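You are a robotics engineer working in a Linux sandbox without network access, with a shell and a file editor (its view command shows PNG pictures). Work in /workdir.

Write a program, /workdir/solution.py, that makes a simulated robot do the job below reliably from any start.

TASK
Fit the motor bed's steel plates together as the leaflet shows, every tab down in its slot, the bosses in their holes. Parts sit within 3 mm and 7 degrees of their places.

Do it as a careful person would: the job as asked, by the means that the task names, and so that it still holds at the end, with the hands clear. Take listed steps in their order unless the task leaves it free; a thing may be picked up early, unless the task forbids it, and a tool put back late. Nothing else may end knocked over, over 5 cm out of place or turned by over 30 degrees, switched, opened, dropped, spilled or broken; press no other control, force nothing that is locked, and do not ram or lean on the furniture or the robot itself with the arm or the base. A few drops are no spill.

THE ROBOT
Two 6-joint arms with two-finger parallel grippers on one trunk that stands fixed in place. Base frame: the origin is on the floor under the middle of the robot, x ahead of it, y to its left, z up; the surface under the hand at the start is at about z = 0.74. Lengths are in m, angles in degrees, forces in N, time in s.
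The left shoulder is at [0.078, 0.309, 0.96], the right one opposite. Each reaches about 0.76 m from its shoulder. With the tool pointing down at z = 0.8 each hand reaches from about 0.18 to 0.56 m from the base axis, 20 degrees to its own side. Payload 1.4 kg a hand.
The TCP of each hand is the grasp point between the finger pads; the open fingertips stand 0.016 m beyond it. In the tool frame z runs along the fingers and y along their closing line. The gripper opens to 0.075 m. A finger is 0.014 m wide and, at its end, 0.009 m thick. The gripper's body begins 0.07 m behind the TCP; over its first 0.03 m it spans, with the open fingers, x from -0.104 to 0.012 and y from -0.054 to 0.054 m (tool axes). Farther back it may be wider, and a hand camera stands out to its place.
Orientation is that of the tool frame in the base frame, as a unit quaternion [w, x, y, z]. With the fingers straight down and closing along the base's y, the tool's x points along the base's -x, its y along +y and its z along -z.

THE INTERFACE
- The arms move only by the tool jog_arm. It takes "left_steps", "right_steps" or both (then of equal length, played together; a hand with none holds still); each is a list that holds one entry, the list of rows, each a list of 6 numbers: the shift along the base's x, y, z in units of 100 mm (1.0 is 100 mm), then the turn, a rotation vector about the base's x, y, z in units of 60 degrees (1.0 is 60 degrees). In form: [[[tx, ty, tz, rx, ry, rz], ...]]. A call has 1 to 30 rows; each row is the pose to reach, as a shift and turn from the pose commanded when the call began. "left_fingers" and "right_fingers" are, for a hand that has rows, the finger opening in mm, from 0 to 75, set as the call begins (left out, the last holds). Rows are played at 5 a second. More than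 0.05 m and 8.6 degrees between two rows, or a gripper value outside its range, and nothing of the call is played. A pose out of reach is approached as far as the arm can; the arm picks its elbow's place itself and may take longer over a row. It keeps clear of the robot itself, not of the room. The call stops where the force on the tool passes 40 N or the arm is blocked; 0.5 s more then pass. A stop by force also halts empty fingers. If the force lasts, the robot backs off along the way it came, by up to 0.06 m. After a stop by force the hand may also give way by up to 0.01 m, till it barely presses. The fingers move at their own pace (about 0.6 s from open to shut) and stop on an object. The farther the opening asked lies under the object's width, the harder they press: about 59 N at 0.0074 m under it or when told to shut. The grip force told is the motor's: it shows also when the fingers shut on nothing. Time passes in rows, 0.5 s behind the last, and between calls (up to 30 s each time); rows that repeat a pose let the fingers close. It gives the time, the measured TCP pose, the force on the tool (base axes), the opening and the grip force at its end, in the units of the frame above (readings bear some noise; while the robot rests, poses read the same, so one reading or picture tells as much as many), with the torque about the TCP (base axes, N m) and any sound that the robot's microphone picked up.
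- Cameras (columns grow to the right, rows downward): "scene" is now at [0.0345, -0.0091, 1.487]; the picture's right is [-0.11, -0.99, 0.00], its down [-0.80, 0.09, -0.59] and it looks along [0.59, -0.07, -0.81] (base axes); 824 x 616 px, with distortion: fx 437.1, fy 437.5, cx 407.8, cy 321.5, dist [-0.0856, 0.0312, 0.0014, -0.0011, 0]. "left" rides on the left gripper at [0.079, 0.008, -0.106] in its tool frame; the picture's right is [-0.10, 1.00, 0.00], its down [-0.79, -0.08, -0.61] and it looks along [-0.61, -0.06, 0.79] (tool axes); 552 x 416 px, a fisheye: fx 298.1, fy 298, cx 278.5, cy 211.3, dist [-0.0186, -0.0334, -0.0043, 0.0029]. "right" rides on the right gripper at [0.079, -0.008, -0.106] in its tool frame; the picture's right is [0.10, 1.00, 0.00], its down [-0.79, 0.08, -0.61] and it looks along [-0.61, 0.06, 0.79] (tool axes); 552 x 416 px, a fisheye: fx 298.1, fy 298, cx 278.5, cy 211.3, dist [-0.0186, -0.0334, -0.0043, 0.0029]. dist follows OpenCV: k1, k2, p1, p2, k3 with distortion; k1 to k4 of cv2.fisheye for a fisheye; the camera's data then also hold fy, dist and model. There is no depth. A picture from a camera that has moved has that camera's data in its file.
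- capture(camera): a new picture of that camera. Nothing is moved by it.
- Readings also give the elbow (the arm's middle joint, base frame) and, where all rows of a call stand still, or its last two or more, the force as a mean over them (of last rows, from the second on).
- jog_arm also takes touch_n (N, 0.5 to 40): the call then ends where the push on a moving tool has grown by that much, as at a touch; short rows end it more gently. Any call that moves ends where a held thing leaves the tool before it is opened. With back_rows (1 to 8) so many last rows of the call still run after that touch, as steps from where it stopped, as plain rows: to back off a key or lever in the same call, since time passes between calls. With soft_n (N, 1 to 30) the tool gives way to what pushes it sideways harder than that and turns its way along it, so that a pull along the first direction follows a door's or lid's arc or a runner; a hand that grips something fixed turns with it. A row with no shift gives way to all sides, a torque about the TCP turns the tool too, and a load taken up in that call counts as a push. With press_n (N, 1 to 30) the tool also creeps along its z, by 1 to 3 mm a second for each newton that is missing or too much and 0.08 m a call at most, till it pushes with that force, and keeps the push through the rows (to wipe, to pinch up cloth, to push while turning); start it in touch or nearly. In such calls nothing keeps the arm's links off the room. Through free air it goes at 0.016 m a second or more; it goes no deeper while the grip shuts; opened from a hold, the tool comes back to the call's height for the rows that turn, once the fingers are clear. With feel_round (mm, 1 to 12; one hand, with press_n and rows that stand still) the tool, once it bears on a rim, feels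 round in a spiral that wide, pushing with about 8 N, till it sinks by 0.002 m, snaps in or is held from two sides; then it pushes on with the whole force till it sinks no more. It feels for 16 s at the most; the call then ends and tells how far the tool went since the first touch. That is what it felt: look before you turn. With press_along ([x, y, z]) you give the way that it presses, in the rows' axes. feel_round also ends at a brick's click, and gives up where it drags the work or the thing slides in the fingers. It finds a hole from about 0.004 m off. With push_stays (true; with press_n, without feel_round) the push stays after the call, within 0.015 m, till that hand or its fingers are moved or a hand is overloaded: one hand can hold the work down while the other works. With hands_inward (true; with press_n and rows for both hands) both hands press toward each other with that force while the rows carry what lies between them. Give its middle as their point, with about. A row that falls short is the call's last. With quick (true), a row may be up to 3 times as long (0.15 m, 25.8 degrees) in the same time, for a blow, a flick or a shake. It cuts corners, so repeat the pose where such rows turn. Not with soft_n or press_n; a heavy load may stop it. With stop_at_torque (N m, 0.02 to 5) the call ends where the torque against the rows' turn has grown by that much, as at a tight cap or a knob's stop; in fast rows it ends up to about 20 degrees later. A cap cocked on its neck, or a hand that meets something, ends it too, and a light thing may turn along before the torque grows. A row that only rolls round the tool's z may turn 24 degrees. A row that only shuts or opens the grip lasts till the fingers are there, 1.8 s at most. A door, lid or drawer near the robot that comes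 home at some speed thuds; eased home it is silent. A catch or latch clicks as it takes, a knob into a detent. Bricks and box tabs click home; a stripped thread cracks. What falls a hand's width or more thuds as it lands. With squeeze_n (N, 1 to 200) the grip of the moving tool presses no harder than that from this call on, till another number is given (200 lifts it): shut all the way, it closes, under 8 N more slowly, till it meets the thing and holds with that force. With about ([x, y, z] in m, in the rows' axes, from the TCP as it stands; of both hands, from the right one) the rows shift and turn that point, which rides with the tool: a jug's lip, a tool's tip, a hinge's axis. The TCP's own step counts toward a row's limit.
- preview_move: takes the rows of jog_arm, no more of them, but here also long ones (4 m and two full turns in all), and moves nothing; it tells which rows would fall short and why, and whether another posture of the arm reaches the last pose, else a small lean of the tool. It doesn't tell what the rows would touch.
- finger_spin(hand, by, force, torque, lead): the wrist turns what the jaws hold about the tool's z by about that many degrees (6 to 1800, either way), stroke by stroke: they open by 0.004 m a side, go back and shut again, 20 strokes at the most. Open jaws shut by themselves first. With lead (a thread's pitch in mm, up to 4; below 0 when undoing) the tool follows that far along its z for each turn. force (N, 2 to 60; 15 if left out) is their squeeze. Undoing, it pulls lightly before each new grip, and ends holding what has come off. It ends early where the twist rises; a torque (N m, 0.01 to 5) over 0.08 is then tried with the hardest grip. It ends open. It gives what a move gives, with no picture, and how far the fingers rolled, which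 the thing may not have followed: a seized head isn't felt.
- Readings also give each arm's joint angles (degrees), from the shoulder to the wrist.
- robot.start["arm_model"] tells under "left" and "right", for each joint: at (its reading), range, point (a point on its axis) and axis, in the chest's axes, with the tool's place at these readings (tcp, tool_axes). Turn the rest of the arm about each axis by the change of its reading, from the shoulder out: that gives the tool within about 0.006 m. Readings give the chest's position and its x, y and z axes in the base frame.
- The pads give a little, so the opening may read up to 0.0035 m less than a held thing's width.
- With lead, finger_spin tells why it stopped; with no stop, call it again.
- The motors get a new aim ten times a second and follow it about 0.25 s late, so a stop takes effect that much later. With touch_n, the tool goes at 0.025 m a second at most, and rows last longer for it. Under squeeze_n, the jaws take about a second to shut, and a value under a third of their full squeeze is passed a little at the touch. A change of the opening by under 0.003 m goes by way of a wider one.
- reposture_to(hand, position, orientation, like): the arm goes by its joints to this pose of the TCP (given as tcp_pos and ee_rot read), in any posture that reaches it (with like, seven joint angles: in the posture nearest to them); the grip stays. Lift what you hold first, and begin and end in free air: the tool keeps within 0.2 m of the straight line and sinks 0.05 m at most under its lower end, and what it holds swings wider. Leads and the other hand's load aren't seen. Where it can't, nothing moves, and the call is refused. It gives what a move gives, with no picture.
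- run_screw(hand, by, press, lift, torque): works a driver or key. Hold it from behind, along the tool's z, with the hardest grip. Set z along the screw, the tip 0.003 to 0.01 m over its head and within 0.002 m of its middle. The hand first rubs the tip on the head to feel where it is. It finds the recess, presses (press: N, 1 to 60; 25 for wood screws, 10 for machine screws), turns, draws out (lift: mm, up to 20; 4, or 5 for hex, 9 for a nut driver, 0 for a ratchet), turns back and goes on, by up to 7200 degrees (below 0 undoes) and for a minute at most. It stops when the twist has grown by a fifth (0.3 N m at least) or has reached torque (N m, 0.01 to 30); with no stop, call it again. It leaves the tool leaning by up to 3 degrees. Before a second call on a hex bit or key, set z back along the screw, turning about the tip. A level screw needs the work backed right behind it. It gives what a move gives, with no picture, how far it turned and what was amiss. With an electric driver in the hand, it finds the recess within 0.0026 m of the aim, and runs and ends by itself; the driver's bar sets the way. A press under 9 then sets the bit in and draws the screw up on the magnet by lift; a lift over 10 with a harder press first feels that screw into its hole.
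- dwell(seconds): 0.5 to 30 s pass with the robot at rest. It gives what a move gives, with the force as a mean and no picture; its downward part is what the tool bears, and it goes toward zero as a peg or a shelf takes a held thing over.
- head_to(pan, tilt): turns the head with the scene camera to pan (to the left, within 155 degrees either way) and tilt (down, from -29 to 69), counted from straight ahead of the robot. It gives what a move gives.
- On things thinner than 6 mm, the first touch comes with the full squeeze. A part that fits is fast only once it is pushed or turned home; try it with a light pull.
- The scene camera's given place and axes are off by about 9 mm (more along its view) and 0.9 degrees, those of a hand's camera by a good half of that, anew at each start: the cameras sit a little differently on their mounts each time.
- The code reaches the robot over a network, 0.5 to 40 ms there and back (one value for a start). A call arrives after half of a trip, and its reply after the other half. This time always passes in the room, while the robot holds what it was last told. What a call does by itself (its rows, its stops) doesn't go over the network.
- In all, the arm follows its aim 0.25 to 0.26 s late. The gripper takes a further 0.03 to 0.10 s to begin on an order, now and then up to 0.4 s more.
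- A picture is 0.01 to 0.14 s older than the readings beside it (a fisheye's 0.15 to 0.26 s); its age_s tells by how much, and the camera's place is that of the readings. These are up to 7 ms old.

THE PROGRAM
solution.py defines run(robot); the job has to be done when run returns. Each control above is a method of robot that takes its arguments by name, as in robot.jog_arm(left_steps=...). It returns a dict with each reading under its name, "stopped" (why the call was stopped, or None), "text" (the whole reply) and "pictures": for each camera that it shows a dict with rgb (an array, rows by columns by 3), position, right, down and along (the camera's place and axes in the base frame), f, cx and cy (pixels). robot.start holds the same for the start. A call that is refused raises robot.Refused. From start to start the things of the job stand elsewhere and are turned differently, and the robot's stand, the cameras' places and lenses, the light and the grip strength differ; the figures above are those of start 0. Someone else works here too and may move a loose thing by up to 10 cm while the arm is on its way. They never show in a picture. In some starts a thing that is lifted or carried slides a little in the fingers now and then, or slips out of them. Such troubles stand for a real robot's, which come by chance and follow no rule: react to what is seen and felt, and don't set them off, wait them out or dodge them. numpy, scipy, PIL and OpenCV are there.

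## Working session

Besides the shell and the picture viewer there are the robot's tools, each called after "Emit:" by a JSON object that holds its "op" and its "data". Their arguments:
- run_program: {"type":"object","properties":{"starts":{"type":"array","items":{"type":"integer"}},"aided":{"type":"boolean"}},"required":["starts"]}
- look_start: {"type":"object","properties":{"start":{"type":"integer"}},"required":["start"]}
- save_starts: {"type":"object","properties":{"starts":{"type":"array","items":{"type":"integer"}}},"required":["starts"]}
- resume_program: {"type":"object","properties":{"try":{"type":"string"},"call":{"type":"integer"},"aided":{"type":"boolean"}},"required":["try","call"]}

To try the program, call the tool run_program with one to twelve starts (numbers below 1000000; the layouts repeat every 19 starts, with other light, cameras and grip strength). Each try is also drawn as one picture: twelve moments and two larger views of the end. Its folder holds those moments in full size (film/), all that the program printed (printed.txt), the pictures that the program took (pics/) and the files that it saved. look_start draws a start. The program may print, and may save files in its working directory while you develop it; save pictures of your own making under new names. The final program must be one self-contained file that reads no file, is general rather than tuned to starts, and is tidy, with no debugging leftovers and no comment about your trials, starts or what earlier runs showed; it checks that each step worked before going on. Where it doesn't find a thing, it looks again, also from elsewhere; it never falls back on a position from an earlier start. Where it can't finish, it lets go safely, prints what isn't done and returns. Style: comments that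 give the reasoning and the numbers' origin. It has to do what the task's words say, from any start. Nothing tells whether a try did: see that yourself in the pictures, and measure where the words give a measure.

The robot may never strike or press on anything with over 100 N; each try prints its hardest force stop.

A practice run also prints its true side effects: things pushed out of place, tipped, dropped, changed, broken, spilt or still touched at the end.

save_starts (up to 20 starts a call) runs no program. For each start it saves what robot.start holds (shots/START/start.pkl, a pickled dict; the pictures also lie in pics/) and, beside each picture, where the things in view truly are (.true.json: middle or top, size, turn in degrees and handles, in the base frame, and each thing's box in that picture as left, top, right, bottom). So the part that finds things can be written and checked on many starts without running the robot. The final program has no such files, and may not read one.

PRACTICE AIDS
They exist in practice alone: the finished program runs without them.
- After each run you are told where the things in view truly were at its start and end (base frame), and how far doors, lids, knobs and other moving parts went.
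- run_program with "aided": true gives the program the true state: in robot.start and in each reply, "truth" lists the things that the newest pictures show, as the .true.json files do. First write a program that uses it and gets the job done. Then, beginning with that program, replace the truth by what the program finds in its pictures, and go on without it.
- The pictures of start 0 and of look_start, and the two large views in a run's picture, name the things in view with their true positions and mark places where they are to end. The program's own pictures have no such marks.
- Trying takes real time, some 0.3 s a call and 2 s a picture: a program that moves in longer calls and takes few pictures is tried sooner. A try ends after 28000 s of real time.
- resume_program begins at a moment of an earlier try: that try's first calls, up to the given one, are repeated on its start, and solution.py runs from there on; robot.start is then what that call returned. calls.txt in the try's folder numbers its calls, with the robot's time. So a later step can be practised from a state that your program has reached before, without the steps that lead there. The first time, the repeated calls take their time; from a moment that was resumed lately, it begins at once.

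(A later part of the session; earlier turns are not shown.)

```bash
cd /workdir && cat src/f_bench.py src/gg_search.py
```

```text
# --------------------------------------------------------------------------------------
# The bench: what is known to be where, and looking and moving about on it.
# --------------------------------------------------------------------------------------

TALLEST = TABLE + 0.085           # the plates in their stands, and the finished work, are a little lower than this


def note(*words):
    print(*words, flush=True)


def other(hand):
    return HANDS[hand == "left"]


def viewpoint(hand, target, yaw, pitch, distance, roll=0.0, aside=0.0):
    """The tool's pose from which the target shows 17 degrees above the picture's middle, clear of the fingers."""
    camera = pose(axes=tool_axes(yaw, pitch, roll)) @ MOUNT[hand]
    sight = camera[:3, :3] @ rotation(EY * aside * DEG) @ rotation(EX * 17 * DEG) @ EZ
    return pose(target - sight * distance, camera[:3, :3]) @ inverse(MOUNT[hand])


class Bench:
    """The sole plate, where the first scene picture puts it, is the measure of all places."""

    def __init__(self, robot):
        self.link = Link(robot)
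        self.arms = {hand: Arm(self.link, hand) for hand in HANDS}
        self.sole = None
        self.fitted = []          # parts that are in their places
        self.loose = []           # parts that are not
        self.missing = []         # parts that have to be looked for
        self.fixtures = []        # the leaflet, the stands, the rest and the block
        self.floor = TALLEST      # while it is not known what stands where, the arms stay above this
        self.wall = 0.72
        self.scene_error = np.eye(4)

    @property
    def things(self):
        return ([self.sole] if self.sole else []) + self.fitted + self.loose + self.fixtures

    @property
    def region(self):
        """Two corners of the part of the bench that the arms work on. It ends about 5 cm in front of the sole plate."""
        return np.array([(self.edge - 0.04, -0.66), (self.wall, 0.66)])

    @property
    def edge(self):
        """Nothing is brought nearer to the bench's front edge than the sole plate lies."""
        return self.sole.probes[:, 0].min()

    def holder(self, thing):
        return next((arm for arm in self.arms.values() if arm.held is thing), None)

    def obstacles(self, arm):
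        """All that this arm and its load must keep clear of."""
        things = [thing for thing in self.things if thing is not arm.held]
        return Obstacles(things, self.wall, self.floor, self.arms[other(arm.hand)].things())

    # ---- moving ----

    def clearance(self, arm, angles, obstacles, opening=None):
        things = arm.things(angles, opening)
        del things[4]             # the upper arm is always near the deck that it stands on, and near nothing else
        if arm.held:
            things.append(Thing(arm.held.shape, things[2].pose @ arm.grip))
        own = own_gap(arm.hand, angles)   # this one is known exactly, so 25 mm of it are as good as any
        return min(obstacles.clearance(things), own if own < 25 * MM else np.inf)

    def route(self, arm, goal, opening=None, rooms=(8 * MM,)):
        """Postures to go through, by the joints, to reach the goal with the first of these rooms that can be had."""
        obstacles, start = self.obstacles(arm), arm.goal
        ends = [(arm.tool_at(end)[:3, 3], self.clearance(arm, end, obstacles, opening) - 2 * MM) for end in (start, goal)]

        def clear(angles, room):  # an end may be tight; the room has to grow with the distance from it
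            at = arm.tool_at(angles)[:3, 3]
            need = min(room, *(gap + 0.12 * np.linalg.norm(at - end) for end, gap in ends))
            return self.clearance(arm, angles, obstacles, opening) >= need

        def lifted(angles, up, back):
            angles = arm.angles_for(shift(z=up) @ arm.tool_at(angles) @ shift(z=-back))
            return np.clip(angles, LOWEST + np.array([3, 3, 14, 3, 3, 3]) * DEG, HIGHEST - 3 * DEG)
        detours = [[]]
        for by in ((0.04, 0), (0.1, 0), (0.05, 0.08)):
            first, last = lifted(start, *by), lifted(goal, *by)
            detours += [[first], [last], [first, last], [first, lifted((first + last) / 2, 0.05, 0), last]]
        detours.append([first, self.parking(arm), last])
        for room, vias in itertools.product(rooms, detours):
            stops = [start, *vias, goal]
            if all(clear(angles, room) for a, b in zip(stops, stops[1:]) for angles in arm.between(a, b, 20 * MM, 6)):
                return stops[1:]
        return None

    def travel(self, arm, goal, fingers=None):
        if not arm.aim_known:
            arm.renew_aim()
        stops = self.route(arm, goal, fingers, (35 * MM, 20 * MM, 8 * MM))
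        if stops is None:
            raise Trouble(f"no clear way for the {arm.hand} arm")
        step = 30 * MM if arm.held else 40 * MM
        path = [angles for a, b in zip([arm.goal] + stops, stops) for angles in arm.between(a, b, step, 6.5, ease=True)]
        arm.drift = np.zeros(6)
        # The last rows stand still, as a hand's picture is a quarter of a second old when it comes.
        arm.follow(path + [goal] * 2, fingers=fingers)
        arm.learn_lag(0.2)

    def parking(self, arm):
        side = 1 if arm.hand == "left" else -1
        return backward(arm.hand, pose((0.22, side * 0.55, 0.96), tool_axes(side * 30, -10)))

    def park(self, *arms):
        """Put these arms aside. An empty hand that is in the way of one of them goes first."""
        for arm in arms:
            if np.abs(arm.goal - self.parking(arm)).max() > DEG:
                second = self.arms[other(arm.hand)]
                if not second.held and not self.route(arm, self.parking(arm)):
                    self.travel(second, self.parking(second))
                self.travel(arm, self.parking(arm))

    # ---- looking ----

    def register(self, view, spread):
        """Correct the camera's pose by the sole plate and what is fitted on it; the fit, if they show well enough."""
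        anchors, frame = [self.sole] + self.fitted, pose(view.eye)
        edges = Edges(view, anchors, self.things)
        if len(edges) < 100:
            return None
        middle = edges.points.mean(0)
        doubt = np.linalg.norm(spread[:3]) + np.linalg.norm(spread[3:]) * np.linalg.norm(middle - view.eye)
        result = fit([view], anchors, frame, spread, self.things) if doubt < 6 * MM else None
        if result is None or result.support < 0.5:
            wide = np.clip(1.5 * doubt, 10 * MM, 56 * MM)
            turns = [0] + both_ways(3, 6) if doubt > 12 * MM else [0]
            depths = [0] + both_ways(0.012) if doubt > 12 * MM else [0]
            motions = [about(middle, turn(EZ, a)) @ pose(unit(middle - view.eye) * d) for a in turns for d in depths]
            starts = scan([edges], motions, grid(2 * MM, wide, wide) @ view.pose[:3, :2].T, 2.0)
            result = best_fit([view], anchors, frame, np.maximum(spread, spreads(2, 0.4)), self.things, starts,
                              reach=(6, 4, 2.5, 1.5, 1, 1))
        if result.support < 0.4 or result.count < 80:
            return None
        view.pose = inverse(result.motion) @ view.pose
        return result

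    def look(self, camera):
        """A new picture, with the camera's pose as well as it can be known."""
        view = View(self.link.picture(camera))
        view.blockers = [thing for hand in HANDS if hand != camera for thing in self.arms[hand].things()]
        if camera == "scene":
            view.pose = view.told @ self.scene_error
            view.anchored = self.sole is not None and self.register(view, spreads(1, 0.15)) is not None
            return view
        arm = self.arms[camera]
        calibration = arm.calibration
        state = (arm.angles, arm.side, arm.load)
        view.pose, slopes = calibration.camera(*state)
        blank_own_hand(view, calibration.mount, arm.opening)
        arm.newest_view = view
        spread = 1.5 * np.sqrt(np.diag(slopes @ calibration.covariance @ slopes.T) + calibration.SCATTER ** 2)
        if arm.held:
            arm.held.pose = view.pose @ inverse(calibration.mount) @ arm.grip
        result = self.register(view, spread)
        view.anchored = result is not None
        if view.anchored and np.all(np.diag(result.covariance) < spreads(1.0, 0.25) ** 2):
            calibration.learn(state, view.pose, result.covariance)
        tool = view.pose @ inverse(calibration.mount)
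        arm.drift = difference(tool, calibration.tool(*state)[0])
        if arm.held:
            arm.held.pose = tool @ arm.grip
        return view

    def look_at(self, arm, target, yaw, pitch, roll=0.0):
        """A picture of the target from about this side, as near as is safe; none if the arm cannot get there."""
        obstacles = self.obstacles(arm)
        options = itertools.product((0.26, 0.3, 0.34, 0.38), (0, -10, -20, -30))
        for distance, more in sorted(options, key=lambda option: option[0] - 0.005 * option[1]):
            goal = arm.angles_for(viewpoint(arm.hand, target, yaw, pitch + more, distance, roll))
            if leeway(goal) > 4 and self.clearance(arm, goal, obstacles, WIDE) >= 25 * MM and self.route(arm, goal, WIDE):
                try:
                    self.travel(arm, goal, fingers=WIDE)
                except Trouble as trouble:
                    note(trouble)
                    break
                return [self.look(arm.hand)]
        return []

    def find_sole(self):
        for pan, tilt in ((0, 58), (12, 50), (-12, 64)):
            self.link.call("head_to", pan=pan, tilt=tilt)
            view = self.look("scene")
            level = shift(z=TABLE + 8 * MM)
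            turns = [turn(EZ, a) @ level for a in range(-90, 90, 3)]
            fits = []
            edge_map = EdgeMap([view], ((0.16, -0.45), (0.8, 0.45)))
            for _, place in edge_map.find(*top_edges([Thing(SOLE, np.eye(4))], 200), turns):
                sole = Thing(SOLE, place)
                # The camera is off by about 9 mm and 0.9 degrees; seen from the plate, that is a tilt and a lift.
                result = fit([view], [sole], place, spreads((5, 5, 12), (0.9, 0.9, 3)), reach=(5, 4, 2.5, 1.5, 1, 1))
                fits.append((result.evidence, result.support, result.motion @ place))
            _, support, seen = max(fits, key=lambda entry: entry[0])
            if support > 0.4:
                spot = view.on_level(view.project(seen[:3, 3]), level[2, 3])
                self.sole = Thing(SOLE, pose(spot) @ turn(EZ, heading(seen[:3, 0])))
                view.pose = self.sole.pose @ inverse(seen) @ view.pose
                self.scene_error = inverse(view.told) @ view.pose
                return view
        raise Trouble("the sole plate is not to be seen")

    def calibrate(self, arm):
        """Look at the sole plate from postures like those of the work. The pictures also serve the survey."""
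        side = 1 if arm.hand == "right" else -1
        middle, views, first = self.sole.pose[:3, 3], [], self.link.robot.start["pictures"][arm.hand]
        arm.calibration.mount = find_mount(arm.hand, [first], arm.opening)
        # Shift of the aim from the plate's middle (ahead, outward), then yaw, pitch and roll in degrees.
        for number, (ahead, outward, yaw, pitch, roll) in enumerate((
                (0, 0, 35, -10, 0), (-0.03, 0, 100, -5, 10), (0.08, -0.05, 60, -40, -10), (0.18, 0, 25, -35, 0),
                (0.25, 0.05, 20, -5, 0), (0.2, 0.22, 10, -15, 0), (0, 0.06, -15, -5, -12), (0, 0.2, 0, -15, 10), (0, 0.26, 70, -25, 0))):
            views += self.look_at(arm, middle + [ahead, -side * outward, 0], side * yaw, pitch, side * roll)
            if number == 3:       # against several backgrounds the fingers show best
                arm.calibration.mount = find_mount(arm.hand, [first] + [view.picture for view in views], arm.opening)
                arm.calibration.solve()
        self.park(arm)
        return views


# --------------------------------------------------------------------------------------
# Looking again, when a part has slipped or something has been moved.
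# --------------------------------------------------------------------------------------

def level_frame(thing):
    return pose(thing.middle) @ turn(EZ, heading(thing.pose[:3, 0]))


def lying(thing):
    return thing.shape is BOSS and abs(thing.pose[2, 2]) < 0.7


def find_near(bench, views, thing, search, turns=(0,)):
    """Fit a part within `search` of where it is believed to be; the fit, and the part stays put if it is poor."""
    before, frame = thing.pose, level_frame(thing)
    spread = spreads((4, 4, 0.8), (1, 1, 8 * lying(thing)) if thing.shape is BOSS else (4, 0.7, 3))
    offsets = grid(max(1.2 * MM, search / 14), search, search, 0)
    if bench.holder(thing):       # in the other hand it rests on nothing
        spread, offsets = spreads(4, 2), offsets @ views[0].pose[:3, :3].T
    elif len(turns) > 1:
        spread = np.maximum(spread, spreads((search / MM, search / MM, 0), (0, 0, max(turns))))
    result = refit(views, thing, bench.things, spread, frame, [about(thing.middle, turn(EZ, a)) for a in turns], offsets)
    trace('near', thing.shape.name, result.six * UNITS, result.support, result.count)  #DEV
    result.good = result.support > 0.42 and result.count >= 25
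    if not result.good:
        thing.pose = before
    return result


def look_around(bench, spots):
    """Pictures of the spots from two sides with each free hand, and one from the head."""
    views = []
    bench.park(*bench.arms.values())
    try:
        bench.floor = TALLEST
        for arm in bench.arms.values():
            for spot in spots if arm.held is None else ():
                way = spot - SHOULDER[arm.hand][:2]
                for swing in (-35, 35) if np.linalg.norm(way) < 0.8 else ():
                    steep = np.interp(np.linalg.norm(way), (0.35, 0.65), (-5, -35))
                    views += bench.look_at(arm, np.r_[spot, TABLE], heading(way) + swing, steep)
            bench.park(arm)
    finally:
        bench.floor = TABLE
    return views + [bench.look("scene")]


def around_spot(bench, spot, reach):
    return np.clip([spot - reach, spot + reach], *bench.region)


def search_regions(bench, thing, wide):
    """What falls mostly stays within 7 cm, and in so small a region there is less to mistake for it."""
    spot = thing.middle[:2]
    return [around_spot(bench, spot, 0.07 + thing.shape.radius), bench.region if wide else around_spot(bench, spot, 0.26)]


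def follow_base(bench, base, views, least=0.0):
    """Follow the sole plate or a fixture, with the plates that stand in it; whether it has moved by over `least`."""
    group = [base] + (bench.fitted if base is bench.sole else
                      [thing for thing in bench.loose if base.shape in STANDS and base.nearest(thing.probes, 4 * MM) < 3 * MM])
    frame, others = pose([*base.pose[:2, 3], TABLE]), [thing for thing in bench.things if thing not in group]
    result = fit(clearest(views, base.middle, 4), group, frame, FLAT, others, gap=5)
    motion = result.motion
    if result.count >= 80 and result.support < 0.5:
        edge_map = EdgeMap(views, around_spot(bench, frame[:2, 3], 0.3), others)
        place, far = find_fixture(edge_map, placed(group, inverse(frame)), range(-45, 46, 3), others)
        if far.support > max(result.support + 0.1, 0.5):
            motion, result = place @ inverse(frame), far
    trace('review', base.shape.name, to_six(inverse(frame) @ motion @ frame) * UNITS, result.support, result.count)  #DEV
    if result.count < 80 or result.support < 0.42:
        return False
    if base in bench.missing:
        bench.missing.remove(base)
    if np.linalg.norm(apply(motion, base.probes) - base.probes, axis=1).max() <= least:
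        return False
    for thing in group:
        thing.pose = motion @ thing.pose
        thing.home = None if thing.home is None else motion @ thing.home
    return True


def review(bench, views):
    """Go over the parts that these views should show; whether one has moved so far that it is now missing."""
    def near(thing, count):
        return [view for view in clearest(views, thing.middle, count) if np.linalg.norm(thing.middle - view.eye) < 0.42]
    before = len(bench.missing)
    for thing in [thing for thing in bench.loose if not bench.holder(thing)]:
        if sum(len(Edges(view, [thing], bench.things)) for view in near(thing, 3)) >= 90:
            if not find_near(bench, near(thing, 3), thing, 4 * MM).good:
                lose(bench, thing)
    check_fitted(bench, [view for view in near(bench.sole, 5) if view.anchored])
    return len(bench.missing) > before


def lose(bench, thing):
    trace('LOSE', thing.shape.name, thing.middle)  #DEV
    for things in (bench.loose, bench.fitted, bench.missing):
        if thing in things:
            things.remove(thing)
    bench.missing.append(thing)


def find_missing(bench, views, regions, enough=CONVINCING):
    """First where each missing part would most likely have fallen, then anywhere in the regions."""
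    def known(thing, place):
        thing.pose, thing.home = place, None
        bench.missing.remove(thing)
        bench.loose.append(thing)
        trace('FOUND', thing.shape.name, thing.middle, thing.pose[2, :3])  #DEV
        show('found', clearest(views, thing.middle, 2), [thing], bench.things)  #DEV
    for thing in [thing for thing in bench.missing if thing.shape in PARTS]:
        if thing.home is not None and seated(bench, [view for view in views if view.anchored], thing):    # it was only hidden
            bench.missing.remove(thing)
            bench.fitted.append(thing)
            continue
        fresh = views if thing.shape is BOSS else [unexplained(view, bench.things) for view in views]
        trials = [Thing(thing.shape, guess) for guess in [thing.pose] + thing.likely + free_grooves(bench, thing)]
        rated = [(settle(fresh, trial, bench.things), trial.pose) for trial in trials
                 if find_near(bench, clearest(views, trial.middle, 3), trial, 14 * MM).good]
        trace('guesses', [match for match, _ in rated])  #DEV
        match, place = max(rated, key=lambda entry: entry[0], default=(0, None))
        if match > enough:
            known(thing, place)
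    for region, shape in itertools.product(regions, PARTS):
        wanted = [thing for thing in bench.missing if thing.shape is shape]
        for thing, (match, found) in zip(wanted, find_parts(views, shape, bench.things, len(wanted), region) if wanted else ()):
            trace('candidate', shape.name, found.middle, found.pose[2, :3], match)  #DEV
            if match > enough:
                known(thing, found.pose)
            elif match > 0.4:     # worth a closer look
                thing.pose = found.pose


def search(bench):
    """Look for the missing parts: from where the hands are, then closely, then all over the bench.

    In the end a fair match will do, since the hand looks again from close by before it grips.
    """
    near = [arm for arm in bench.arms.values() if np.linalg.norm(arm.tool[:3, 3] - bench.missing[0].middle) < 0.2]
    find_missing(bench, [bench.look(arm.hand) for arm in near], [])
    everywhere = [bench.sole.pose[:2, 3] + [x, y] for y in both_ways(0.13, 0.42) for x in (-0.04, 0.2)]
    views = []
    for wide, enough in ((False, CONVINCING), (True, CONVINCING), (False, 0.46)):
        if bench.missing:
            first = bench.missing[0]
            views += look_around(bench, everywhere if wide else [first.middle[:2]])
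            for base in [bench.sole] + [thing for thing in bench.fixtures if thing.shape is not LEAFLET]:
                follow_base(bench, base, views)
            regions = search_regions(bench, first, wide)
            find_missing(bench, views, regions, enough)
            if review(bench, views):      # only now, since what has fallen may hide other parts
                find_missing(bench, views, regions, enough)
    if bench.missing:
        raise Trouble(f"a {bench.missing[0].shape.name} is nowhere to be seen")
```

```bash
cd /workdir && cat src/j_fit.py
```

```text
# --------------------------------------------------------------------------------------
# Putting a held part into its place.
# --------------------------------------------------------------------------------------

def watch(bench, arm, poses):
    """Bring the other hand's camera to where it sees most of the held part, which is to go through these poses.

    Returns the camera to watch with, which is the head's if the hand finds no place.
    """
    watcher = bench.arms[other(arm.hand)]
    worker = [arm.things(arm.rough_angles(place @ inverse(arm.grip))) for place in poses]
    parts = [Thing(arm.held.shape, place) for place in poses]
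    others = [thing for thing in bench.things if thing is not arm.held]
    obstacles = Obstacles(others + parts, bench.wall, arm=sum(worker, []))
    view, side = copy.copy(watcher.newest_view), 1 if watcher.hand == "right" else -1
    view.blockers, rated = worker[0], []
    for yaw, pitch, aside in itertools.product(range(-30, 151, 20), (-10, -30, -50), (-30, 0, 30)):
        for distance in (0.2, 0.25, 0.3, 0.36):
            tool = viewpoint(watcher.hand, parts[0].middle - [0, 0, 0.01], side * yaw, pitch, distance, aside=aside)
            angles = watcher.rough_angles(tool)
            if leeway(angles) > 6 and bench.clearance(watcher, angles, obstacles, WIDE) > 22 * MM:
                view.pose = tool @ watcher.calibration.mount
                edges = Edges(view, parts[:1], others)
                # Edges that run along the part say nothing of where it is lengthwise.
                rated.append((len(edges) * np.sum(np.abs(edges.tangents @ poses[0][:3, 0]) < 0.8), tool))
                break
    for score, tool in sorted(rated, key=lambda entry: -entry[0])[:8]:
        goal = watcher.angles_for(tool)
        if bench.route(watcher, goal, WIDE):
            trace('watch', np.sqrt(score))  #DEV
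            try:
                bench.travel(watcher, goal, fingers=WIDE)
                return watcher.hand
            except Trouble as trouble:
                note(trouble)
    bench.park(watcher)
    return "scene"


def measure_held(bench, arm, watcher, doubt):
    """Where the part sits in the hand, from the hand's own camera, which sees it edge on, and the watching one."""
    thing, views = arm.held, [bench.look(camera) for camera in (arm.hand, watcher)]
    if not any(view.anchored for view in views):
        raise Lost(bench.sole)
    tool, before = arm.tool, thing.pose
    result = refit(views, thing, bench.things, spreads((doubt / MM, 0.5, doubt / MM), (0, doubt / MM, 0.4)), tool)
    if result.support < 0.6:      # it may have slid or swung between the pads
        slid, middle = Thing(thing.shape, before), apply(tool, 10 * MM * EZ)
        swings = [about(middle, turn(tool[:3, 1], a)) for a in range(-32, 33, 4)]
        wide = refit(views, slid, [t for t in bench.things if t is not thing], spreads((10, 0.7, 10), (0.7, 12, 0.7)), tool,
                     swings, grid(1.5 * MM, 21 * MM, 0, 21 * MM) @ tool[:3, :3].T)
        trace('slid?', result.support, result.evidence, wide.six * UNITS, wide.support, wide.evidence)  #DEV
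        if wide.evidence > 1.15 * result.evidence:
            thing.pose, result = slid.pose, wide
    trace('held', [int(v.anchored) for v in views], result.six * UNITS, result.support, result.count, 'drift', arm.drift * UNITS)  #DEV
    if doubt > MM or result.support < 0.6: show('held', views, [thing, bench.sole] + bench.fitted, bench.things, (before, tool))  #DEV
    if result.support < 0.3:
        raise Trouble(f"the {thing.shape.name} is not to be seen in the hand")
    arm.grip = inverse(tool) @ thing.pose


def hover(bench, arm, watcher, place):
    """Hold the part still at this pose, as the cameras see it."""
    for _ in range(3):
        arm.steady(place @ inverse(arm.grip), 0.7 * MM)
        measure_held(bench, arm, watcher, MM)
        miss = np.linalg.norm(arm.held.probes - apply(place, arm.held.shape.probes), axis=1).max()
        trace('  hover', offset(arm, place) * UNITS, miss / MM)  #DEV
        if miss < 2.5 * MM:
            break
    if miss > 1.0 * MM:
        arm.steady(place @ inverse(arm.grip), 0.7 * MM)


def offset(arm, goal):
    """Of the held part from its goal, in the goal's axes, by the joints' readings."""
    return to_six(inverse(goal) @ arm.tool @ arm.grip)


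def press(arm, goal, poses, forces, shake=None):
    """Lead the part through poses and push with forces (N), both in the goal's frame, one of each a row."""
    back, foot = inverse(arm.grip), apply(arm.grip, EZ * arm.held.shape.box[0, 2])
    arm.follow([arm.angles_for(goal @ place @ back) for place in poses], [(goal[:3, :3] @ force, foot) for force in forces],
               shake=None if shake is None else [shake] * (len(poses) - 1) + [0])
    trace('  press', np.array(forces[-1]), '->', offset(arm, goal) * UNITS)  #DEV
    peek(arm, goal)  #DEV


def ramp(start, end, count):
    return [np.array(start) + (np.array(end) - np.array(start)) * (i + 1) / count for i in range(count)]


def catch_slot(bench, arm, watcher, goal):
    """Get tabs or a spigot into their openings, which have 0.4 mm to spare a side and no lead-in.

    The part leans, so that one edge of its foot is lowest. That edge lands inside the opening, short of the far wall,
    and is dragged against the wall; there the rest of the foot has room and drops in.
    """
    shape = arm.held.shape
    inward = (SHOULDER[arm.hand] - goal[:3, 3]) @ goal[:3, :3] * [1, 1, 0]
    inward = unit(inward) if shape is BOSS else np.sign(inward) * EY
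    half, lean = (6, 9) if shape is BOSS else (2.5, 6)
    corner = inward * half * MM + EZ * shape.box[0, 2]
    tilt = pose(axes=rotation(cross(EZ, inward) * lean * DEG))

    def at(short, height):
        foot = corner + inward * (0.4 * MM - short) + EZ * (height + ENTRY[shape])
        return pose(foot) @ tilt @ pose(-corner)
    hover(bench, arm, watcher, goal @ at(1.6 * MM, 3 * MM))
    down, pull, caught = -3.5 * EZ, 3.5 * inward, ENTRY[shape] - 3 * MM
    press(arm, goal, [at(1.6 * MM, z) for z in ramp(3 * MM, 0, 3)] + [at(1.6 * MM, 0)] * 4, [0 * EZ] * 3 + ramp(0 * EZ, down, 4))
    if offset(arm, goal)[2] > caught:
        press(arm, goal, [at(short, -0.5 * MM) for short in ramp(1.6 * MM, 0, 8)], ramp(down, down + pull, 8))
    for size in (0, 2.5, 4):
        if offset(arm, goal)[2] < caught:
            return True
        # The pull fades, or the wall's friction would hold the foot up.
        forces = [1.8 * down + pull * (1 - row / 15) + cross(EZ, inward) * size * np.sin(row * np.pi / 4) for row in range(16)]
        press(arm, goal, [at(0, -MM)] * 16, forces, shake=1.6)
    return offset(arm, goal)[2] < caught


def way_down(shape, height):
    """A rail comes down with one end lower, so that it meets its four tabs one after the other."""
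    return shift(z=height) @ turn(EY, np.clip(height / (75 * MM) / DEG, 0, 3) * (shape is RAIL))


def work_down(arm, goal):
    """Lower the part. Where it catches, push and waggle it, each time a little more; whether it got down."""
    shape, stalls = arm.held.shape, 0
    while stalls < 5:
        start = offset(arm, goal)
        height = start[2]
        if stalls == 0:
            end = to_six(way_down(shape, max(height - 16 * MM, 0)))
            poses = [from_six(six) for six in ramp(start * [0, 0, 1, 1, 1, 0], end, 8)]
            press(arm, goal, poses + poses[-1:] * 2, [-4 * EZ * (height < 20 * MM)] * 10)
        else:
            phases = np.arange(24) * np.pi / 6
            size = (stalls - 1) / 3
            press(arm, goal, [way_down(shape, height - 2 * MM) @ turn(EZ, 2.0 * size * np.sin(1.5 * a)) for a in phases],
                  [np.array([3.5 * size * np.sin(a), 4 * size * np.sin(2 * a), -6]) for a in phases], shake=1.6)
        now = offset(arm, goal)[2]
        if now < 0.7 * MM:
            return True
        stalls = 0 if height - now > (11 * MM if stalls == 0 else 2.5 * MM) else stalls + 1
    # The fingertips may bear on the ribs before the part does; with all its tabs well in, it drops the rest of the way.
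    return misfit(Thing(shape, arm.tool @ arm.grip), goal)[0] < 3.5 * MM


def resting_on(bench, shape, home):
    """A rail's or boss's pose on the parts that carry it, as these truly sit."""
    carriers, spots = {RAIL: ((MIDDLE_RIB, END_RIB), [(x, 0, 0) for x in both_ways(25, 75)]),
                       BOSS: ((RAIL,), [(0, 0, -10)])}.get(shape, ((), []))
    shifts = []
    for spot in apply(home, np.array(spots).reshape(-1, 3) * MM):
        under = min((thing for thing in bench.fitted if thing.shape in carriers),
                    key=lambda thing: thing.nearest(spot[None], 0.05))
        shifts.append(apply(under.pose @ inverse(under.home), spot) - spot)
    return pose(np.mean(shifts, 0) * [1, 1, 0.5]) @ home if shifts else home


def misfit(thing, home):
    """How far a part stands above its place at the worst point, and how far its middle is to the side."""
    if thing.shape is BOSS:
        home = home @ turn(EZ, heading(home[:3, :3].T @ thing.pose[:3, 0]))
    else:
        home = min((home @ half for half in HALF_TURNS), key=lambda place: np.abs(place - thing.pose).sum())
    miss = thing.probes - apply(home, thing.shape.probes)
    return miss[:, 2].max(), np.linalg.norm(miss[:, :2].mean(0)), home


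def accept(bench, thing, home):
    """Count a part as fitted if it is within the task's 3 mm; one that stands on its tabs is over 6 mm too high."""
    tidy_pose(thing)
    high, aside, home = misfit(thing, home)
    if max(high, aside) < 3 * MM:
        thing.home = home
        bench.loose.remove(thing)
        bench.fitted.append(thing)
    return thing.home is not None


def seated(bench, views, thing):
    """Whether a part shows in its place, within the play that it has there; None if too little of it can be seen."""
    spread = spreads((0.7, 0.7, 2), (2, 2, 0) if thing.shape is BOSS else (2, 1, 0.7))
    start = to_six(inverse(thing.home) @ thing.pose) * (thing in bench.fitted)
    result = fit(views, [Thing(thing.shape, thing.home)], thing.home, spread,
                 [other for other in bench.things if other is not thing], start=start)
    shows = telling(result, thing.shape) > 0.45
    trace('   ', thing.shape.name, result.six * UNITS, telling(result, thing.shape), result.count)  #DEV
    if result.count < 50:
        return None
    if shows:
        thing.pose = result.motion @ thing.home
    return bool(shows and (result.count < 100 or misfit(thing, thing.home)[0] < 4.5 * MM))


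def check_fitted(bench, views):
    """Parts are nudged by those that come after them, and by what falls. One that may be out is looked for."""
    for thing in list(bench.fitted):
        if seated(bench, views, thing) is False:
            note(f"the {thing.shape.name} may have come out of its place")
            lose(bench, thing)


def set_in(bench, arm, home):
    thing, goal = arm.held, resting_on(bench, arm.held.shape, home)
    entry = ENTRY[thing.shape]
    high = goal @ shift(z=entry + 30 * MM)
    bench.travel(arm, arm.angles_for(high @ inverse(arm.grip)))
    thing.likely = [goal @ shift(z=z) for z in (0, entry)] + thing.likely
    watcher = watch(bench, arm, [goal @ shift(z=entry + 15 * MM), goal, goal @ shift(z=entry + 50 * MM)])
    for attempt in range(3):
        measure_held(bench, arm, watcher, 2.5 * MM)
        trace('  high', offset(arm, goal) * UNITS, 'goal', to_six(inverse(home) @ goal)[:3] / MM)  #DEV
        if not plan_move([as_held(arm)], home, around(bench, thing), entry + 20 * MM):
            raise Trouble(f"the {thing.shape.name} has slid too far in the fingers")
        if thing.shape in (LONG_RIB, EYE, BOSS):
            caught = catch_slot(bench, arm, watcher, goal)
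        else:                     # notches have lead-ins, and the rail's slots more room
            hover(bench, arm, watcher, goal @ way_down(thing.shape, entry + (7 if thing.shape is RAIL else 4) * MM))
            caught = True
        if caught and work_down(arm, goal):
            break
        trace('  stuck')  #DEV
        arm.follow([arm.angles] * 2)
        arm.glide(shift(z=entry + 18 * MM - offset(arm, goal)[2]) @ arm.tool, 3 * MM)
    else:
        raise Trouble(f"the {thing.shape.name} does not go in")
    arm.glide(above(let_go(arm), 45 * MM), 6 * MM)
    thing.pose = goal
    views = [bench.look(camera) for camera in (arm.hand, watcher)]
    result = refit(views, thing, bench.things, spreads((1, 1, 3), (3, 2, 1)), goal)
    trace('FITTED', thing.shape.name, result.six * UNITS, result.support, result.count)  #DEV
    show('fitted', views, [thing], bench.things)  #DEV
    if result.support < 0.42:
        raise Lost(thing)
    if not accept(bench, thing, home):
        raise Trouble(f"the {thing.shape.name} is not right down")
    check_fitted(bench, views)
```

```bash
cd /workdir && cat src/h_plan.py
```

```text
# --------------------------------------------------------------------------------------
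# Choosing a hand and a grip that serve both where a part lies and where it is to go.
# --------------------------------------------------------------------------------------

ABOVE = 55 * MM                   # picks and places begin and end this far above
HALF_TURNS = [np.eye(4), turn(EZ, 180)]
# How high above its place a part first meets what it goes into.
ENTRY = {LONG_RIB: 7.4 * MM, MIDDLE_RIB: 56 * MM, END_RIB: 56 * MM, EYE: 7.4 * MM, RAIL: 6.5 * MM, BOSS: 6.5 * MM}


def places(sole):
    """The leaflet's steps 2 to 7: each part's shape and its pose, from the slots in the sole plate."""
    def at(shape, x, y, z=0.0, yaw=0.0):
        return Thing(shape, sole.pose @ shift(x * MM, y * MM, z * MM) @ turn(EZ, yaw))
    far = np.sign(sole.pose[0, 0])    # the far ones come first, so that the arms need not reach over the near ones
    return ([at(LONG_RIB, x * far, 0, yaw=90) for x in (28, -28)]
            + [at(MIDDLE_RIB, 0, y * far) for y in both_ways(25)]
            + [at(END_RIB, 0, y * far) for y in both_ways(75)]
            + [at(EYE, 0, y * far) for y in both_ways(125)]
            + [at(RAIL, x * far, 0, 59.5, 90) for x in (46, -46)]
            + [at(BOSS, x * far, y, 71) for x in (46, -46) for y in both_ways(50)])


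def open_places(bench):
    return [place for place in places(bench.sole)
            if not any(thing.shape is place.shape and np.linalg.norm(thing.middle - place.middle) < 8 * MM for thing in bench.fitted)]


class Grip:
    """The tool's pose in a part's frame, the part's width between the pads, and how little such a grip is liked."""

    def __init__(self, tool, width, cost=0.0):
        self.tool, self.width, self.cost = tool, width, cost


def tips_at(x, z, pitch):
    """The tool's pose with the middle of the pads' ends over x and their lowest corner at z (mm)."""
    axes = tool_axes(0, pitch)
    corners = np.array([(-7, 0, 16), (7, 0, 16)]) @ axes.T
    return pose((np.array([x, 0, z - corners[:, 2].min()]) - [1, 1, 0] * (axes @ [0, 0, 10])) * MM, axes)


def pads_at(x, z, pitch, beyond=6):
    """The tool's pose with the fingertips reaching `beyond` the point (x, z), all in mm."""
    return pose(np.array([x, 0, z]) * MM, tool_axes(0, pitch)) @ shift(z=(beyond - 16) * MM)


def edge_grips(shape):
    """Across a plate that has fallen flat, from either face: over an eye's width, or over a rib's height."""
    if shape is EYE:
        spans = [(shift(z=z * MM) @ turn(EZ, 90) @ turn(EY, 90), 48, abs(z - 20) / 4) for z in (20, 14, 26)]
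    else:
        spans = [(shift(x * MM, 0, (low + high) / 2 * MM) @ turn(EX, 90), high - low, (x / 40) ** 2)
                 for half, low, high in {LONG_RIB: ((0, 0, 56), (45, -7.4, 56), (55, -7.4, 56)),
                                         MIDDLE_RIB: ((0, 0, 56), (46, 0, 62.5)),
                                         END_RIB: ((0, 0, 56), (41, 0, 62.5), (52, -7.4, 62.5))}[shape]
                 for x in {half, -half}]
    return [Grip(frame @ flip @ tips_at(0, -2.2, pitch), width * MM, 3 + cost + (pitch / 50) ** 2)
            for frame, width, cost in spans for flip in HALF_TURNS for pitch in (-50, -40, -30, -15, 0, 15)]


def grips_for(shape):
    """Grips with the pads flat on the part, which leave it free to go into its place."""
    if shape is EYE:
        return [Grip(tips_at(0, 33, pitch), 5 * MM, (pitch / 50) ** 2) for pitch in range(-60, 21, 10)] + edge_grips(EYE)
    if shape in PLATES:           # over its middle, so that its weight does not twist it out of the pads
        return [Grip(tips_at(x, z, pitch), 5 * MM, (x / 20) ** 2 + (pitch / 50) ** 2 + (z - 29) / 8)
                for pitch in range(-60, 21, 10) for z in (29, 37) for x in (0, -6, -12, -16, 8, -50, 50)]
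    if shape is RAIL:             # the tips end level with its underside, which is to lie on the ribs
        return [Grip(tips_at(x, -3, pitch), 34 * MM, (x / 12) ** 2 + (pitch / 35) ** 2)
                for pitch in range(-50, 21, 10) for x in [0] + both_ways(10, 20)]
    return [Grip(tips_at(x, z, pitch), 21.6 * MM, (pitch / 45) ** 2 + (z + 5.5) / 3 + abs(x) / 2)
            for pitch in (0, -15, -30, -40, -50, -56, -62, -67, -72, 20, 33, 38) for z in (-5.5, -1)
            for x in ((0, 3 * np.sign(pitch)) if abs(pitch) > 40 else (0,))]


def side_grips(shape):
    """On the faces of a plate that has fallen aslant, from any side of its outline."""
    grips, pads = [], grid(3 * MM, 6 * MM, 0, 6 * MM) + [0, 0, 10 * MM]
    for pitch, aside, depth in itertools.product(range(-170, 181, 20), (0, -25, 25), (24, 14)):
        axes = tool_axes(0, pitch)
        line = shape.middle + (axes[:, 0] * aside + np.arange(-110, 111)[:, None] * axes[:, 2]) * MM
        tool = pose(line[np.argmax(shape.distance(line) < 0)] + (depth - 16) * MM * axes[:, 2], axes)
        if np.mean(shape.distance(apply(tool, pads)) < 0) > 0.7 and Obstacles([Thing(shape, np.eye(4))], floor=-1).clearance(
                hand_things(tool, WIDE)[2:]) > 5 * MM:
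            grips.append(Grip(tool, 5 * MM, 3 + (np.linalg.norm(tool[:3, 3] - shape.middle) / 0.03) ** 2 + (24 - depth) / 8))
    return grips


@functools.lru_cache(maxsize=None)
def makeshift_grips(shape):
    """Grips that are good enough to bring a part to where it can be taken properly."""
    if shape is RAIL:
        return [Grip(tips_at(x, -3, pitch), 34 * MM, (x / 30) ** 2 + (pitch / 35) ** 2)
                for pitch in range(-50, 21, 10) for x in both_ways(35, 50)]
    if shape is BOSS:             # from any side of one that lies or stands on its head, by its ends, and at arm's length
        ends = pose((0, 0, -3.25 * MM), np.array([EZ, EX, EY]))
        return ([Grip(pads_at(0, z, pitch, beyond), 21.6 * MM, 4 - beyond / 2 + abs(z) / 4)
                 for pitch in both_ways(*range(66, 171, 8)) + [180] for z, beyond in ((0, 6), (0, 2), (4, 2), (-4, 2), (0, 0))]
                + [Grip(ends @ flip @ turn(EX, skew) @ pads_at(0, 0, pitch, beyond), (22.5 + abs(skew) / 6) * MM,
                        6 - beyond / 2 + (pitch / 45) ** 2 + abs(skew) / 6)
                   for flip in HALF_TURNS for pitch in range(-45, 31, 15) for beyond, skew in ((6, 0), (1, 0), (2, 14), (2, -14))]
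                + [Grip(pads_at(0, z, pitch, 2.5), 21.6 * MM, 4 + z / 2 + (pitch / 45) ** 2)
                   for pitch in (-10, -20, -25, *range(-44, -70, -3)) for z in (0, 4)])
    return side_grips(shape) + ([] if shape is EYE else edge_grips(shape))


def look_alikes(shape, place):
    """The poses in which a part looks the same, and the pads can still be about level."""
    yaws = (0, 180)
    if shape is BOSS:
        yaws = [yaw + more for yaw in yaws for more in (0, 14, -14)] if lying(Thing(shape, place)) else range(0, 360, 15)
    return place @ np.array([turn(EZ, yaw) for yaw in yaws])


def tidy_pose(thing):
    """Of the poses that look the same, the one that the grips are made for."""
    if thing.shape is RAIL and thing.pose[2, 2] < 0:
        thing.pose = thing.pose @ turn(EX, 180)
    if thing.shape is BOSS and thing.home is None:        # with its y level
        thing.pose = thing.pose @ turn(EZ, heading(thing.pose[2, :2]))


def upward(tool):
    """The way up on which the pads stay in their planes."""
    return unit(EZ - tool[..., 2, 1:2] * tool[..., :3, 1])


def above(tool, by):
    raised = tool.copy()
    raised[..., :3, 3] += upward(tool) * by
    return raised


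def strain(room):
    """The cost of working so many degrees from a joint's limit."""
    return (np.maximum(0, 25 - room) / 12) ** 2 - room / 1000


def best_end(arm, poses, grip, opening, obstacles, rise, limit=np.inf):
    """Of the part's poses, the one at which the arm stays farthest from its limits and from other things, and the cost."""
    tools = poses @ grip.tool
    if tools[:, 2, 2].min() > -0.25:
        return np.inf, None
    tools = np.array([above(tools, z) for z in (3 * MM, rise / 2, rise)])        # the tips may just touch below
    room = np.minimum(leeway(arm.rough_angles(tools[0])), leeway(arm.rough_angles(tools[2])))
    costs = np.where((room > 1) & (tools[0, :, 2, 2] < -0.25), strain(room) + 8 * tools[0, :, 2, 1] ** 2, np.inf)
    hopeful, best = np.flatnonzero(costs < limit), None
    low = tools[0, hopeful]
    costs[hopeful[obstacles.bury(hand_probes(opening) @ low[:, :3, :3].swapaxes(1, 2) + low[:, None, :3, 3])]] = np.inf
    for i in np.argsort(costs):
        if not costs[i] < limit - 0.1:
            break
        gap = 10 * MM
        for tool in tools[:, i]:
            gap = obstacles.clearance(hand_things(tool, opening), gap) if gap > 0.5 * MM else gap
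        if gap > 0.5 * MM and tools[0, i, 0, 3] < 0.42:   # near the robot; when the hand presses, its command lies 12 mm lower
            gap = min(gap, *(own_gap(arm.hand, arm.rough_angles(tool)) - 2 * MM
                             for tool in (shift(z=-15 * MM) @ tools[0, i], tools[1, i], tools[2, i])))
        cost = costs[i] + ((10 - gap / MM) / 5) ** 2 + 4 * max(0, 1.5 - gap / MM)
        if gap > 0.5 * MM and cost < limit:
            limit, best = cost, poses[i]
    return (np.inf, None) if best is None else (limit, best)


class Plan:
    """The arm takes the part, posed as `start`, with the fingers `spare` wider than it, and sets it down at `goal`."""

    def __init__(self, cost, arm, grip, thing, start, spare, goal=None):
        self.cost, self.arm, self.grip, self.thing, self.start, self.spare, self.goal = cost, arm, grip, thing, start, spare, goal


def as_held(arm):
    """A plan that begins with the part in the hand."""
    return Plan(0.0, arm, Grip(inverse(arm.grip), arm.opening), arm.held, None, 0.0)


def cheapest(plans):
    return min((plan for plan in plans if plan), key=lambda plan: plan.cost, default=None)


def around(bench, part, at_its_turn=False):
    """What is in the way of handling this part, now or once the parts that come before it are in their places."""
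    earlier = PARTS[:PARTS.index(part.shape)] if at_its_turn else ()
    things = [thing for thing in bench.things if thing is not part and (thing.shape not in earlier or thing in bench.fitted)]
    return Obstacles(things + [place for place in open_places(bench) if place.shape in earlier], bench.wall)


def lift_height(shape):
    return max(ABOVE, ENTRY[shape] + 12 * MM)


def plan_picks(bench, thing, grips, obstacles):
    """The ways to take hold of the part, best first."""
    tidy_pose(thing)
    plans, starts = [], look_alikes(thing.shape, thing.pose)
    beside = [other for other in obstacles.things if not thing.overlaps([other])]     # an overlap is only an error of sight

    @functools.lru_cache(maxsize=None)
    def pinned(*way):             # whether something lies on it, when it is lifted this way
        return any(Thing(thing.shape, pose(np.array(way) * z * MM) @ thing.pose).overlaps(beside) for z in (5, 10, 15, 25))
    for grip, arm in itertools.product(sorted(grips, key=lambda grip: grip.cost), bench.arms.values()):
        worst = min([plan.cost for plan in plans], default=np.inf) + (3 if thing.shape is BOSS and thing.pose[2, 2] > 0.7 else 10)
        for spare, more in ((16 * MM, 0), (8 * MM, 1.5)) if grip.cost < worst else ():
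            spare = min(spare, WIDE - grip.width)
            cost, start = best_end(arm, starts, grip, grip.width + spare, obstacles, lift_height(thing.shape), worst - grip.cost)
            if start is not None and not pinned(*np.round(upward(start @ grip.tool), 2)):
                # What has been tried on this part, and did not end well, is tried again only for want of better.
                more += 2 * sum(hand == arm.hand and np.allclose(tool, grip.tool) for hand, tool in thing.tried)
                plans.append(Plan(grip.cost + cost + more, arm, grip, thing, start, spare))
                break
    return sorted(plans, key=lambda plan: plan.cost)


def any_picks(bench, thing, obstacles):
    return plan_picks(bench, thing, grips_for(thing.shape) + makeshift_grips(thing.shape), obstacles)


def hindrances(bench, thing):
    """The fewest rails and bosses without which the part could be taken up with ease."""
    movable = [part for part in bench.loose if part is not thing and part.shape not in PLATES and part.moves < 9]
    picks = any_picks(bench, thing, Obstacles([other for other in bench.things if other not in movable + [thing]], bench.wall))

    def hit_by(pick):
        tools = [above(pick.start @ pick.grip.tool, z) for z in (3 * MM, ABOVE / 2, ABOVE)]
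        movers = [mover for tool in tools for mover in hand_things(tool, pick.grip.width + pick.spare)]
        movers += [Thing(thing.shape, shift(z=z) @ thing.pose) for z in (8 * MM, 16 * MM)]
        return [part for part in movable if Obstacles([part], floor=0).clearance(movers) < 3 * MM]
    return min((hit_by(pick) for pick in picks[:8] if pick.cost < 10), key=len, default=[])


def plan_move(picks, goal, obstacles, rise=ABOVE):
    """The best of the picks for bringing the part to this pose; None if none will do."""
    best = None
    for pick in picks:
        limit = (best.cost if best else np.inf) - pick.cost
        if limit > 0.2:
            opening = min(pick.grip.width + 10 * MM, WIDE)
            cost, end = best_end(pick.arm, look_alikes(pick.thing.shape, goal), pick.grip, opening, obstacles, rise, limit)
            if end is not None:
                best = Plan(pick.cost + cost, pick.arm, pick.grip, pick.thing, pick.start, pick.spare, end)
    return best


def plan_fitting(bench, part, place, lying_at=None):
    """The best way to take the part, at its turn, from where it lies or would lie straight into its place."""
    obstacles = around(bench, part, True)
    picks = plan_picks(bench, part if lying_at is None else Thing(part.shape, lying_at), grips_for(part.shape), obstacles)
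    return plan_move(picks, place.pose, obstacles, ENTRY[part.shape] + 32 * MM)


def open_spots(bench):
    """Spots on the bench with the way to them from the nearer shoulder, the handiest first."""
    spots = grid(0.03, 0.21, 0.57) + [bench.edge + 0.2, 0]
    ways = [spot - SHOULDER[HANDS[int(spot[1] < 0)]][:2] for spot in spots]
    return sorted(((abs(np.linalg.norm(way) - 0.4) + 0.2 * abs(spot[1]), *spot, heading(way)) for spot, way in zip(spots, ways)))


def with_room(bench, thing, poses, room):
    """Those of the poses at which the part has this much room about it."""
    obstacles = Obstacles([other for other in bench.things if other is not thing], bench.wall - 0.05, floor=0)
    for place in poses:
        there = Thing(thing.shape, place)
        if there.probes[:, 0].min() > bench.edge and obstacles.clearance([there], room) >= room:
            yield place


def free_grooves(bench, thing):
    """The poses in which a plate could stand in one of the stands."""
    grooves = [stand.pose @ standing(thing.shape, *spot.pose[:2, 3] / MM).pose
               for stand in bench.fixtures for spot in STANDS.get(stand.shape, []) if thing.shape in PLATES]
    parts = Obstacles([other for other in bench.things if other.shape in PARTS and other is not thing])
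    return [place for place in grooves if parts.clearance([Thing(thing.shape, place)]) > 6 * MM]


def free_spots(bench, thing):
    """For each way that the part may lie on the bench, the poses where it and the fingers have room, the handiest first."""
    def spots(roll, pitch, swings=range(-150, 181, 30), spin=0):
        rated = sorted((cost + abs(swing) / 1500, x, y, yaw + swing) for cost, x, y, yaw in open_spots(bench) for swing in swings)
        lie = resting(thing.shape, roll, pitch, 0, [0], spin)[0]
        return with_room(bench, thing, (shift(x, y) @ turn(EZ, yaw) @ lie for _, x, y, yaw in rated), 26 * MM)
    if thing.shape in PLATES:     # held by its faces, it can only be leant on its lowest edge and left to lie down
        return [spots(90, 0), spots(40, 0, spin=np.arctan2(-thing.pose[2, 0], thing.pose[2, 2]) / DEG)]
    if thing.shape is RAIL:
        return [spots(0, 0, (0, -30, 30, -60, 60, 90))]
    # A boss taken from its head can hardly be turned by 90 degrees; but set down 25 short of that, it tips onto its side.
    return [spots(0, 0, [0]), spots(0, -90), spots(0, -115), spots(0, 180, [0])]


def plan_onward(bench, thing, place, spot):
    """The next move from that spot: into the part's place, but for a flat eye into a groove and for a flat rib just up."""
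    if thing.shape not in PLATES or abs(spot[2, 2]) > 0.7:
        return plan_fitting(bench, thing, place, spot)
    obstacles = around(bench, thing)
    picks = plan_picks(bench, Thing(thing.shape, spot), edge_grips(thing.shape), obstacles)
    return cheapest((plan_move(picks, groove, obstacles) for groove in free_grooves(bench, thing)) if thing.shape is EYE else picks)


def plan_laying(bench, picks, place, choices):
    """The best of the picks for laying the part at one of the choices of spots, if possible one from which it can go on."""
    thing, fallback = picks[0].thing, None
    obstacles = around(bench, thing)
    for spots in choices:
        tries = 0
        for spot in itertools.islice(spots, 40 if thing.shape is BOSS else 100):
            plan = plan_move(picks, spot, obstacles)
            if plan and plan.cost < picks[0].cost + 12:
                onward = plan_onward(bench, thing, place, plan.goal)
                if onward and onward.cost < 12:
                    return plan
                fallback, tries = fallback or plan, tries + 1
                if tries == (30 if abs(spot[2, 2]) < 0.7 else 8):
                    break
    return fallback


def plan_parting(bench, arm):
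    """The last resort for a held part: anywhere in the open, just as it hangs in the hand."""
    def lowered(x, y, axes):
        tool = pose((x, y, 0), axes)
        lowest = min(thing.probes[:, 2].min() for thing in hand_things(tool, WIDE) + [Thing(arm.held.shape, tool @ arm.grip)])
        return shift(z=TABLE + 3 * MM - lowest) @ tool @ arm.grip
    for room in (50 * MM, 20 * MM):
        poses = (lowered(x, y, tool_axes(yaw, pitch)) for _, x, y, yaw in open_spots(bench) for pitch in (0, -25))
        plans = (plan_move([as_held(arm)], place, around(bench, arm.held)) for place in with_room(bench, arm.held, poses, room))
        plan = next(filter(None, plans), None)
        if plan:
            return plan
    return None


@functools.lru_cache(maxsize=None)
def meeting_poses(arm):
    """Poses of the tool over the middle of the bench, leaning to one side and well within the arm's range, and their costs."""
    options = np.array(list(itertools.product((0.33, 0.41), (-0.09, 0, 0.09), (0.88, 0.93), range(-150, 151, 15),
                                              range(-45, 31, 15), both_ways(30, 45, 60))))
    tools = np.array([pose(option[:3], tool_axes(*option[3:])) for option in options])
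    room = np.minimum(*(leeway(arm.rough_angles(tools @ shift(z=back))) for back in (0, -ABOVE)))
    good = (room > 10) & (tools[:, 2, 2] < -0.35)
    return tools[good], (strain(room) + 20 * (options[:, 2] - 0.88) + (options[:, 5] / 60) ** 2)[good]


def plan_passing(bench, picks, home):
    """The best of the picks for holding a plate out to the other hand, and how that hand takes it by its faces."""
    thing = picks[0].thing
    others = [other for other in bench.things if other is not thing]
    faces = sorted((grip for grip in grips_for(thing.shape) if grip.width < 6 * MM), key=lambda grip: grip.cost)
    goals, room_there = [home.pose] + free_grooves(bench, thing), around(bench, thing)

    @functools.lru_cache(maxsize=None)
    def leads_on(arm, grip):
        return any(plan_move([Plan(0, arm, grip, thing, None, 0)], goal, room_there) for goal in goals)
    # A grip from which the plate can be set down comes first; with any other it has to be passed once more.
    for direct, pick in itertools.product((True, False), picks[:12]):
        giver, taker, wide = pick.arm, bench.arms[other(pick.arm.hand)], min(pick.grip.width + 12 * MM, WIDE)
        first = Obstacles([], floor=-1, arm=hand_things(pick.grip.tool, wide))
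        seconds = [(grip, flip) for grip in faces for flip in HALF_TURNS
                   if first.clearance(hand_things(flip @ grip.tool, 21 * MM), 3 * MM) >= 3 * MM and leads_on(taker, grip) == direct]
        rated, (tools, costs) = [], meeting_poses(giver)
        for grip, flip in seconds[:24]:
            poses = tools @ (inverse(pick.grip.tool) @ flip)
            room = leeway(taker.rough_angles(poses @ grip.tool))
            total = np.where((room > 10) & ((poses @ grip.tool)[:, 2, 2] < -0.5), costs + grip.cost + strain(room), np.inf)
            rated += [(total[i], tools[i], grip, poses[i]) for i in np.argsort(total)[:10] if total[i] < np.inf]
        for cost, tool, grip, place in sorted(rated, key=lambda entry: entry[0])[:60]:
            angles = giver.rough_angles(tool)
            obstacles = Obstacles(others, bench.wall, arm=giver.things(angles, wide))
            approach = [taker.rough_angles(above(place @ grip.tool, z)) for z in (0, ABOVE / 2, ABOVE)]
            if (Obstacles(others).clearance([Thing(thing.shape, place)]) > 15 * MM
                    and bench.clearance(giver, angles, Obstacles(others), wide) > 15 * MM
                    and all(leeway(at) > 5 and bench.clearance(taker, at, obstacles, 21 * MM) > 2 * MM for at in approach)):
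                offer = Plan(pick.cost, giver, pick.grip, thing, pick.start, pick.spare, tool @ inverse(pick.grip.tool))
                return offer, Plan(cost, taker, grip, thing, place, 16 * MM)
    return None
```

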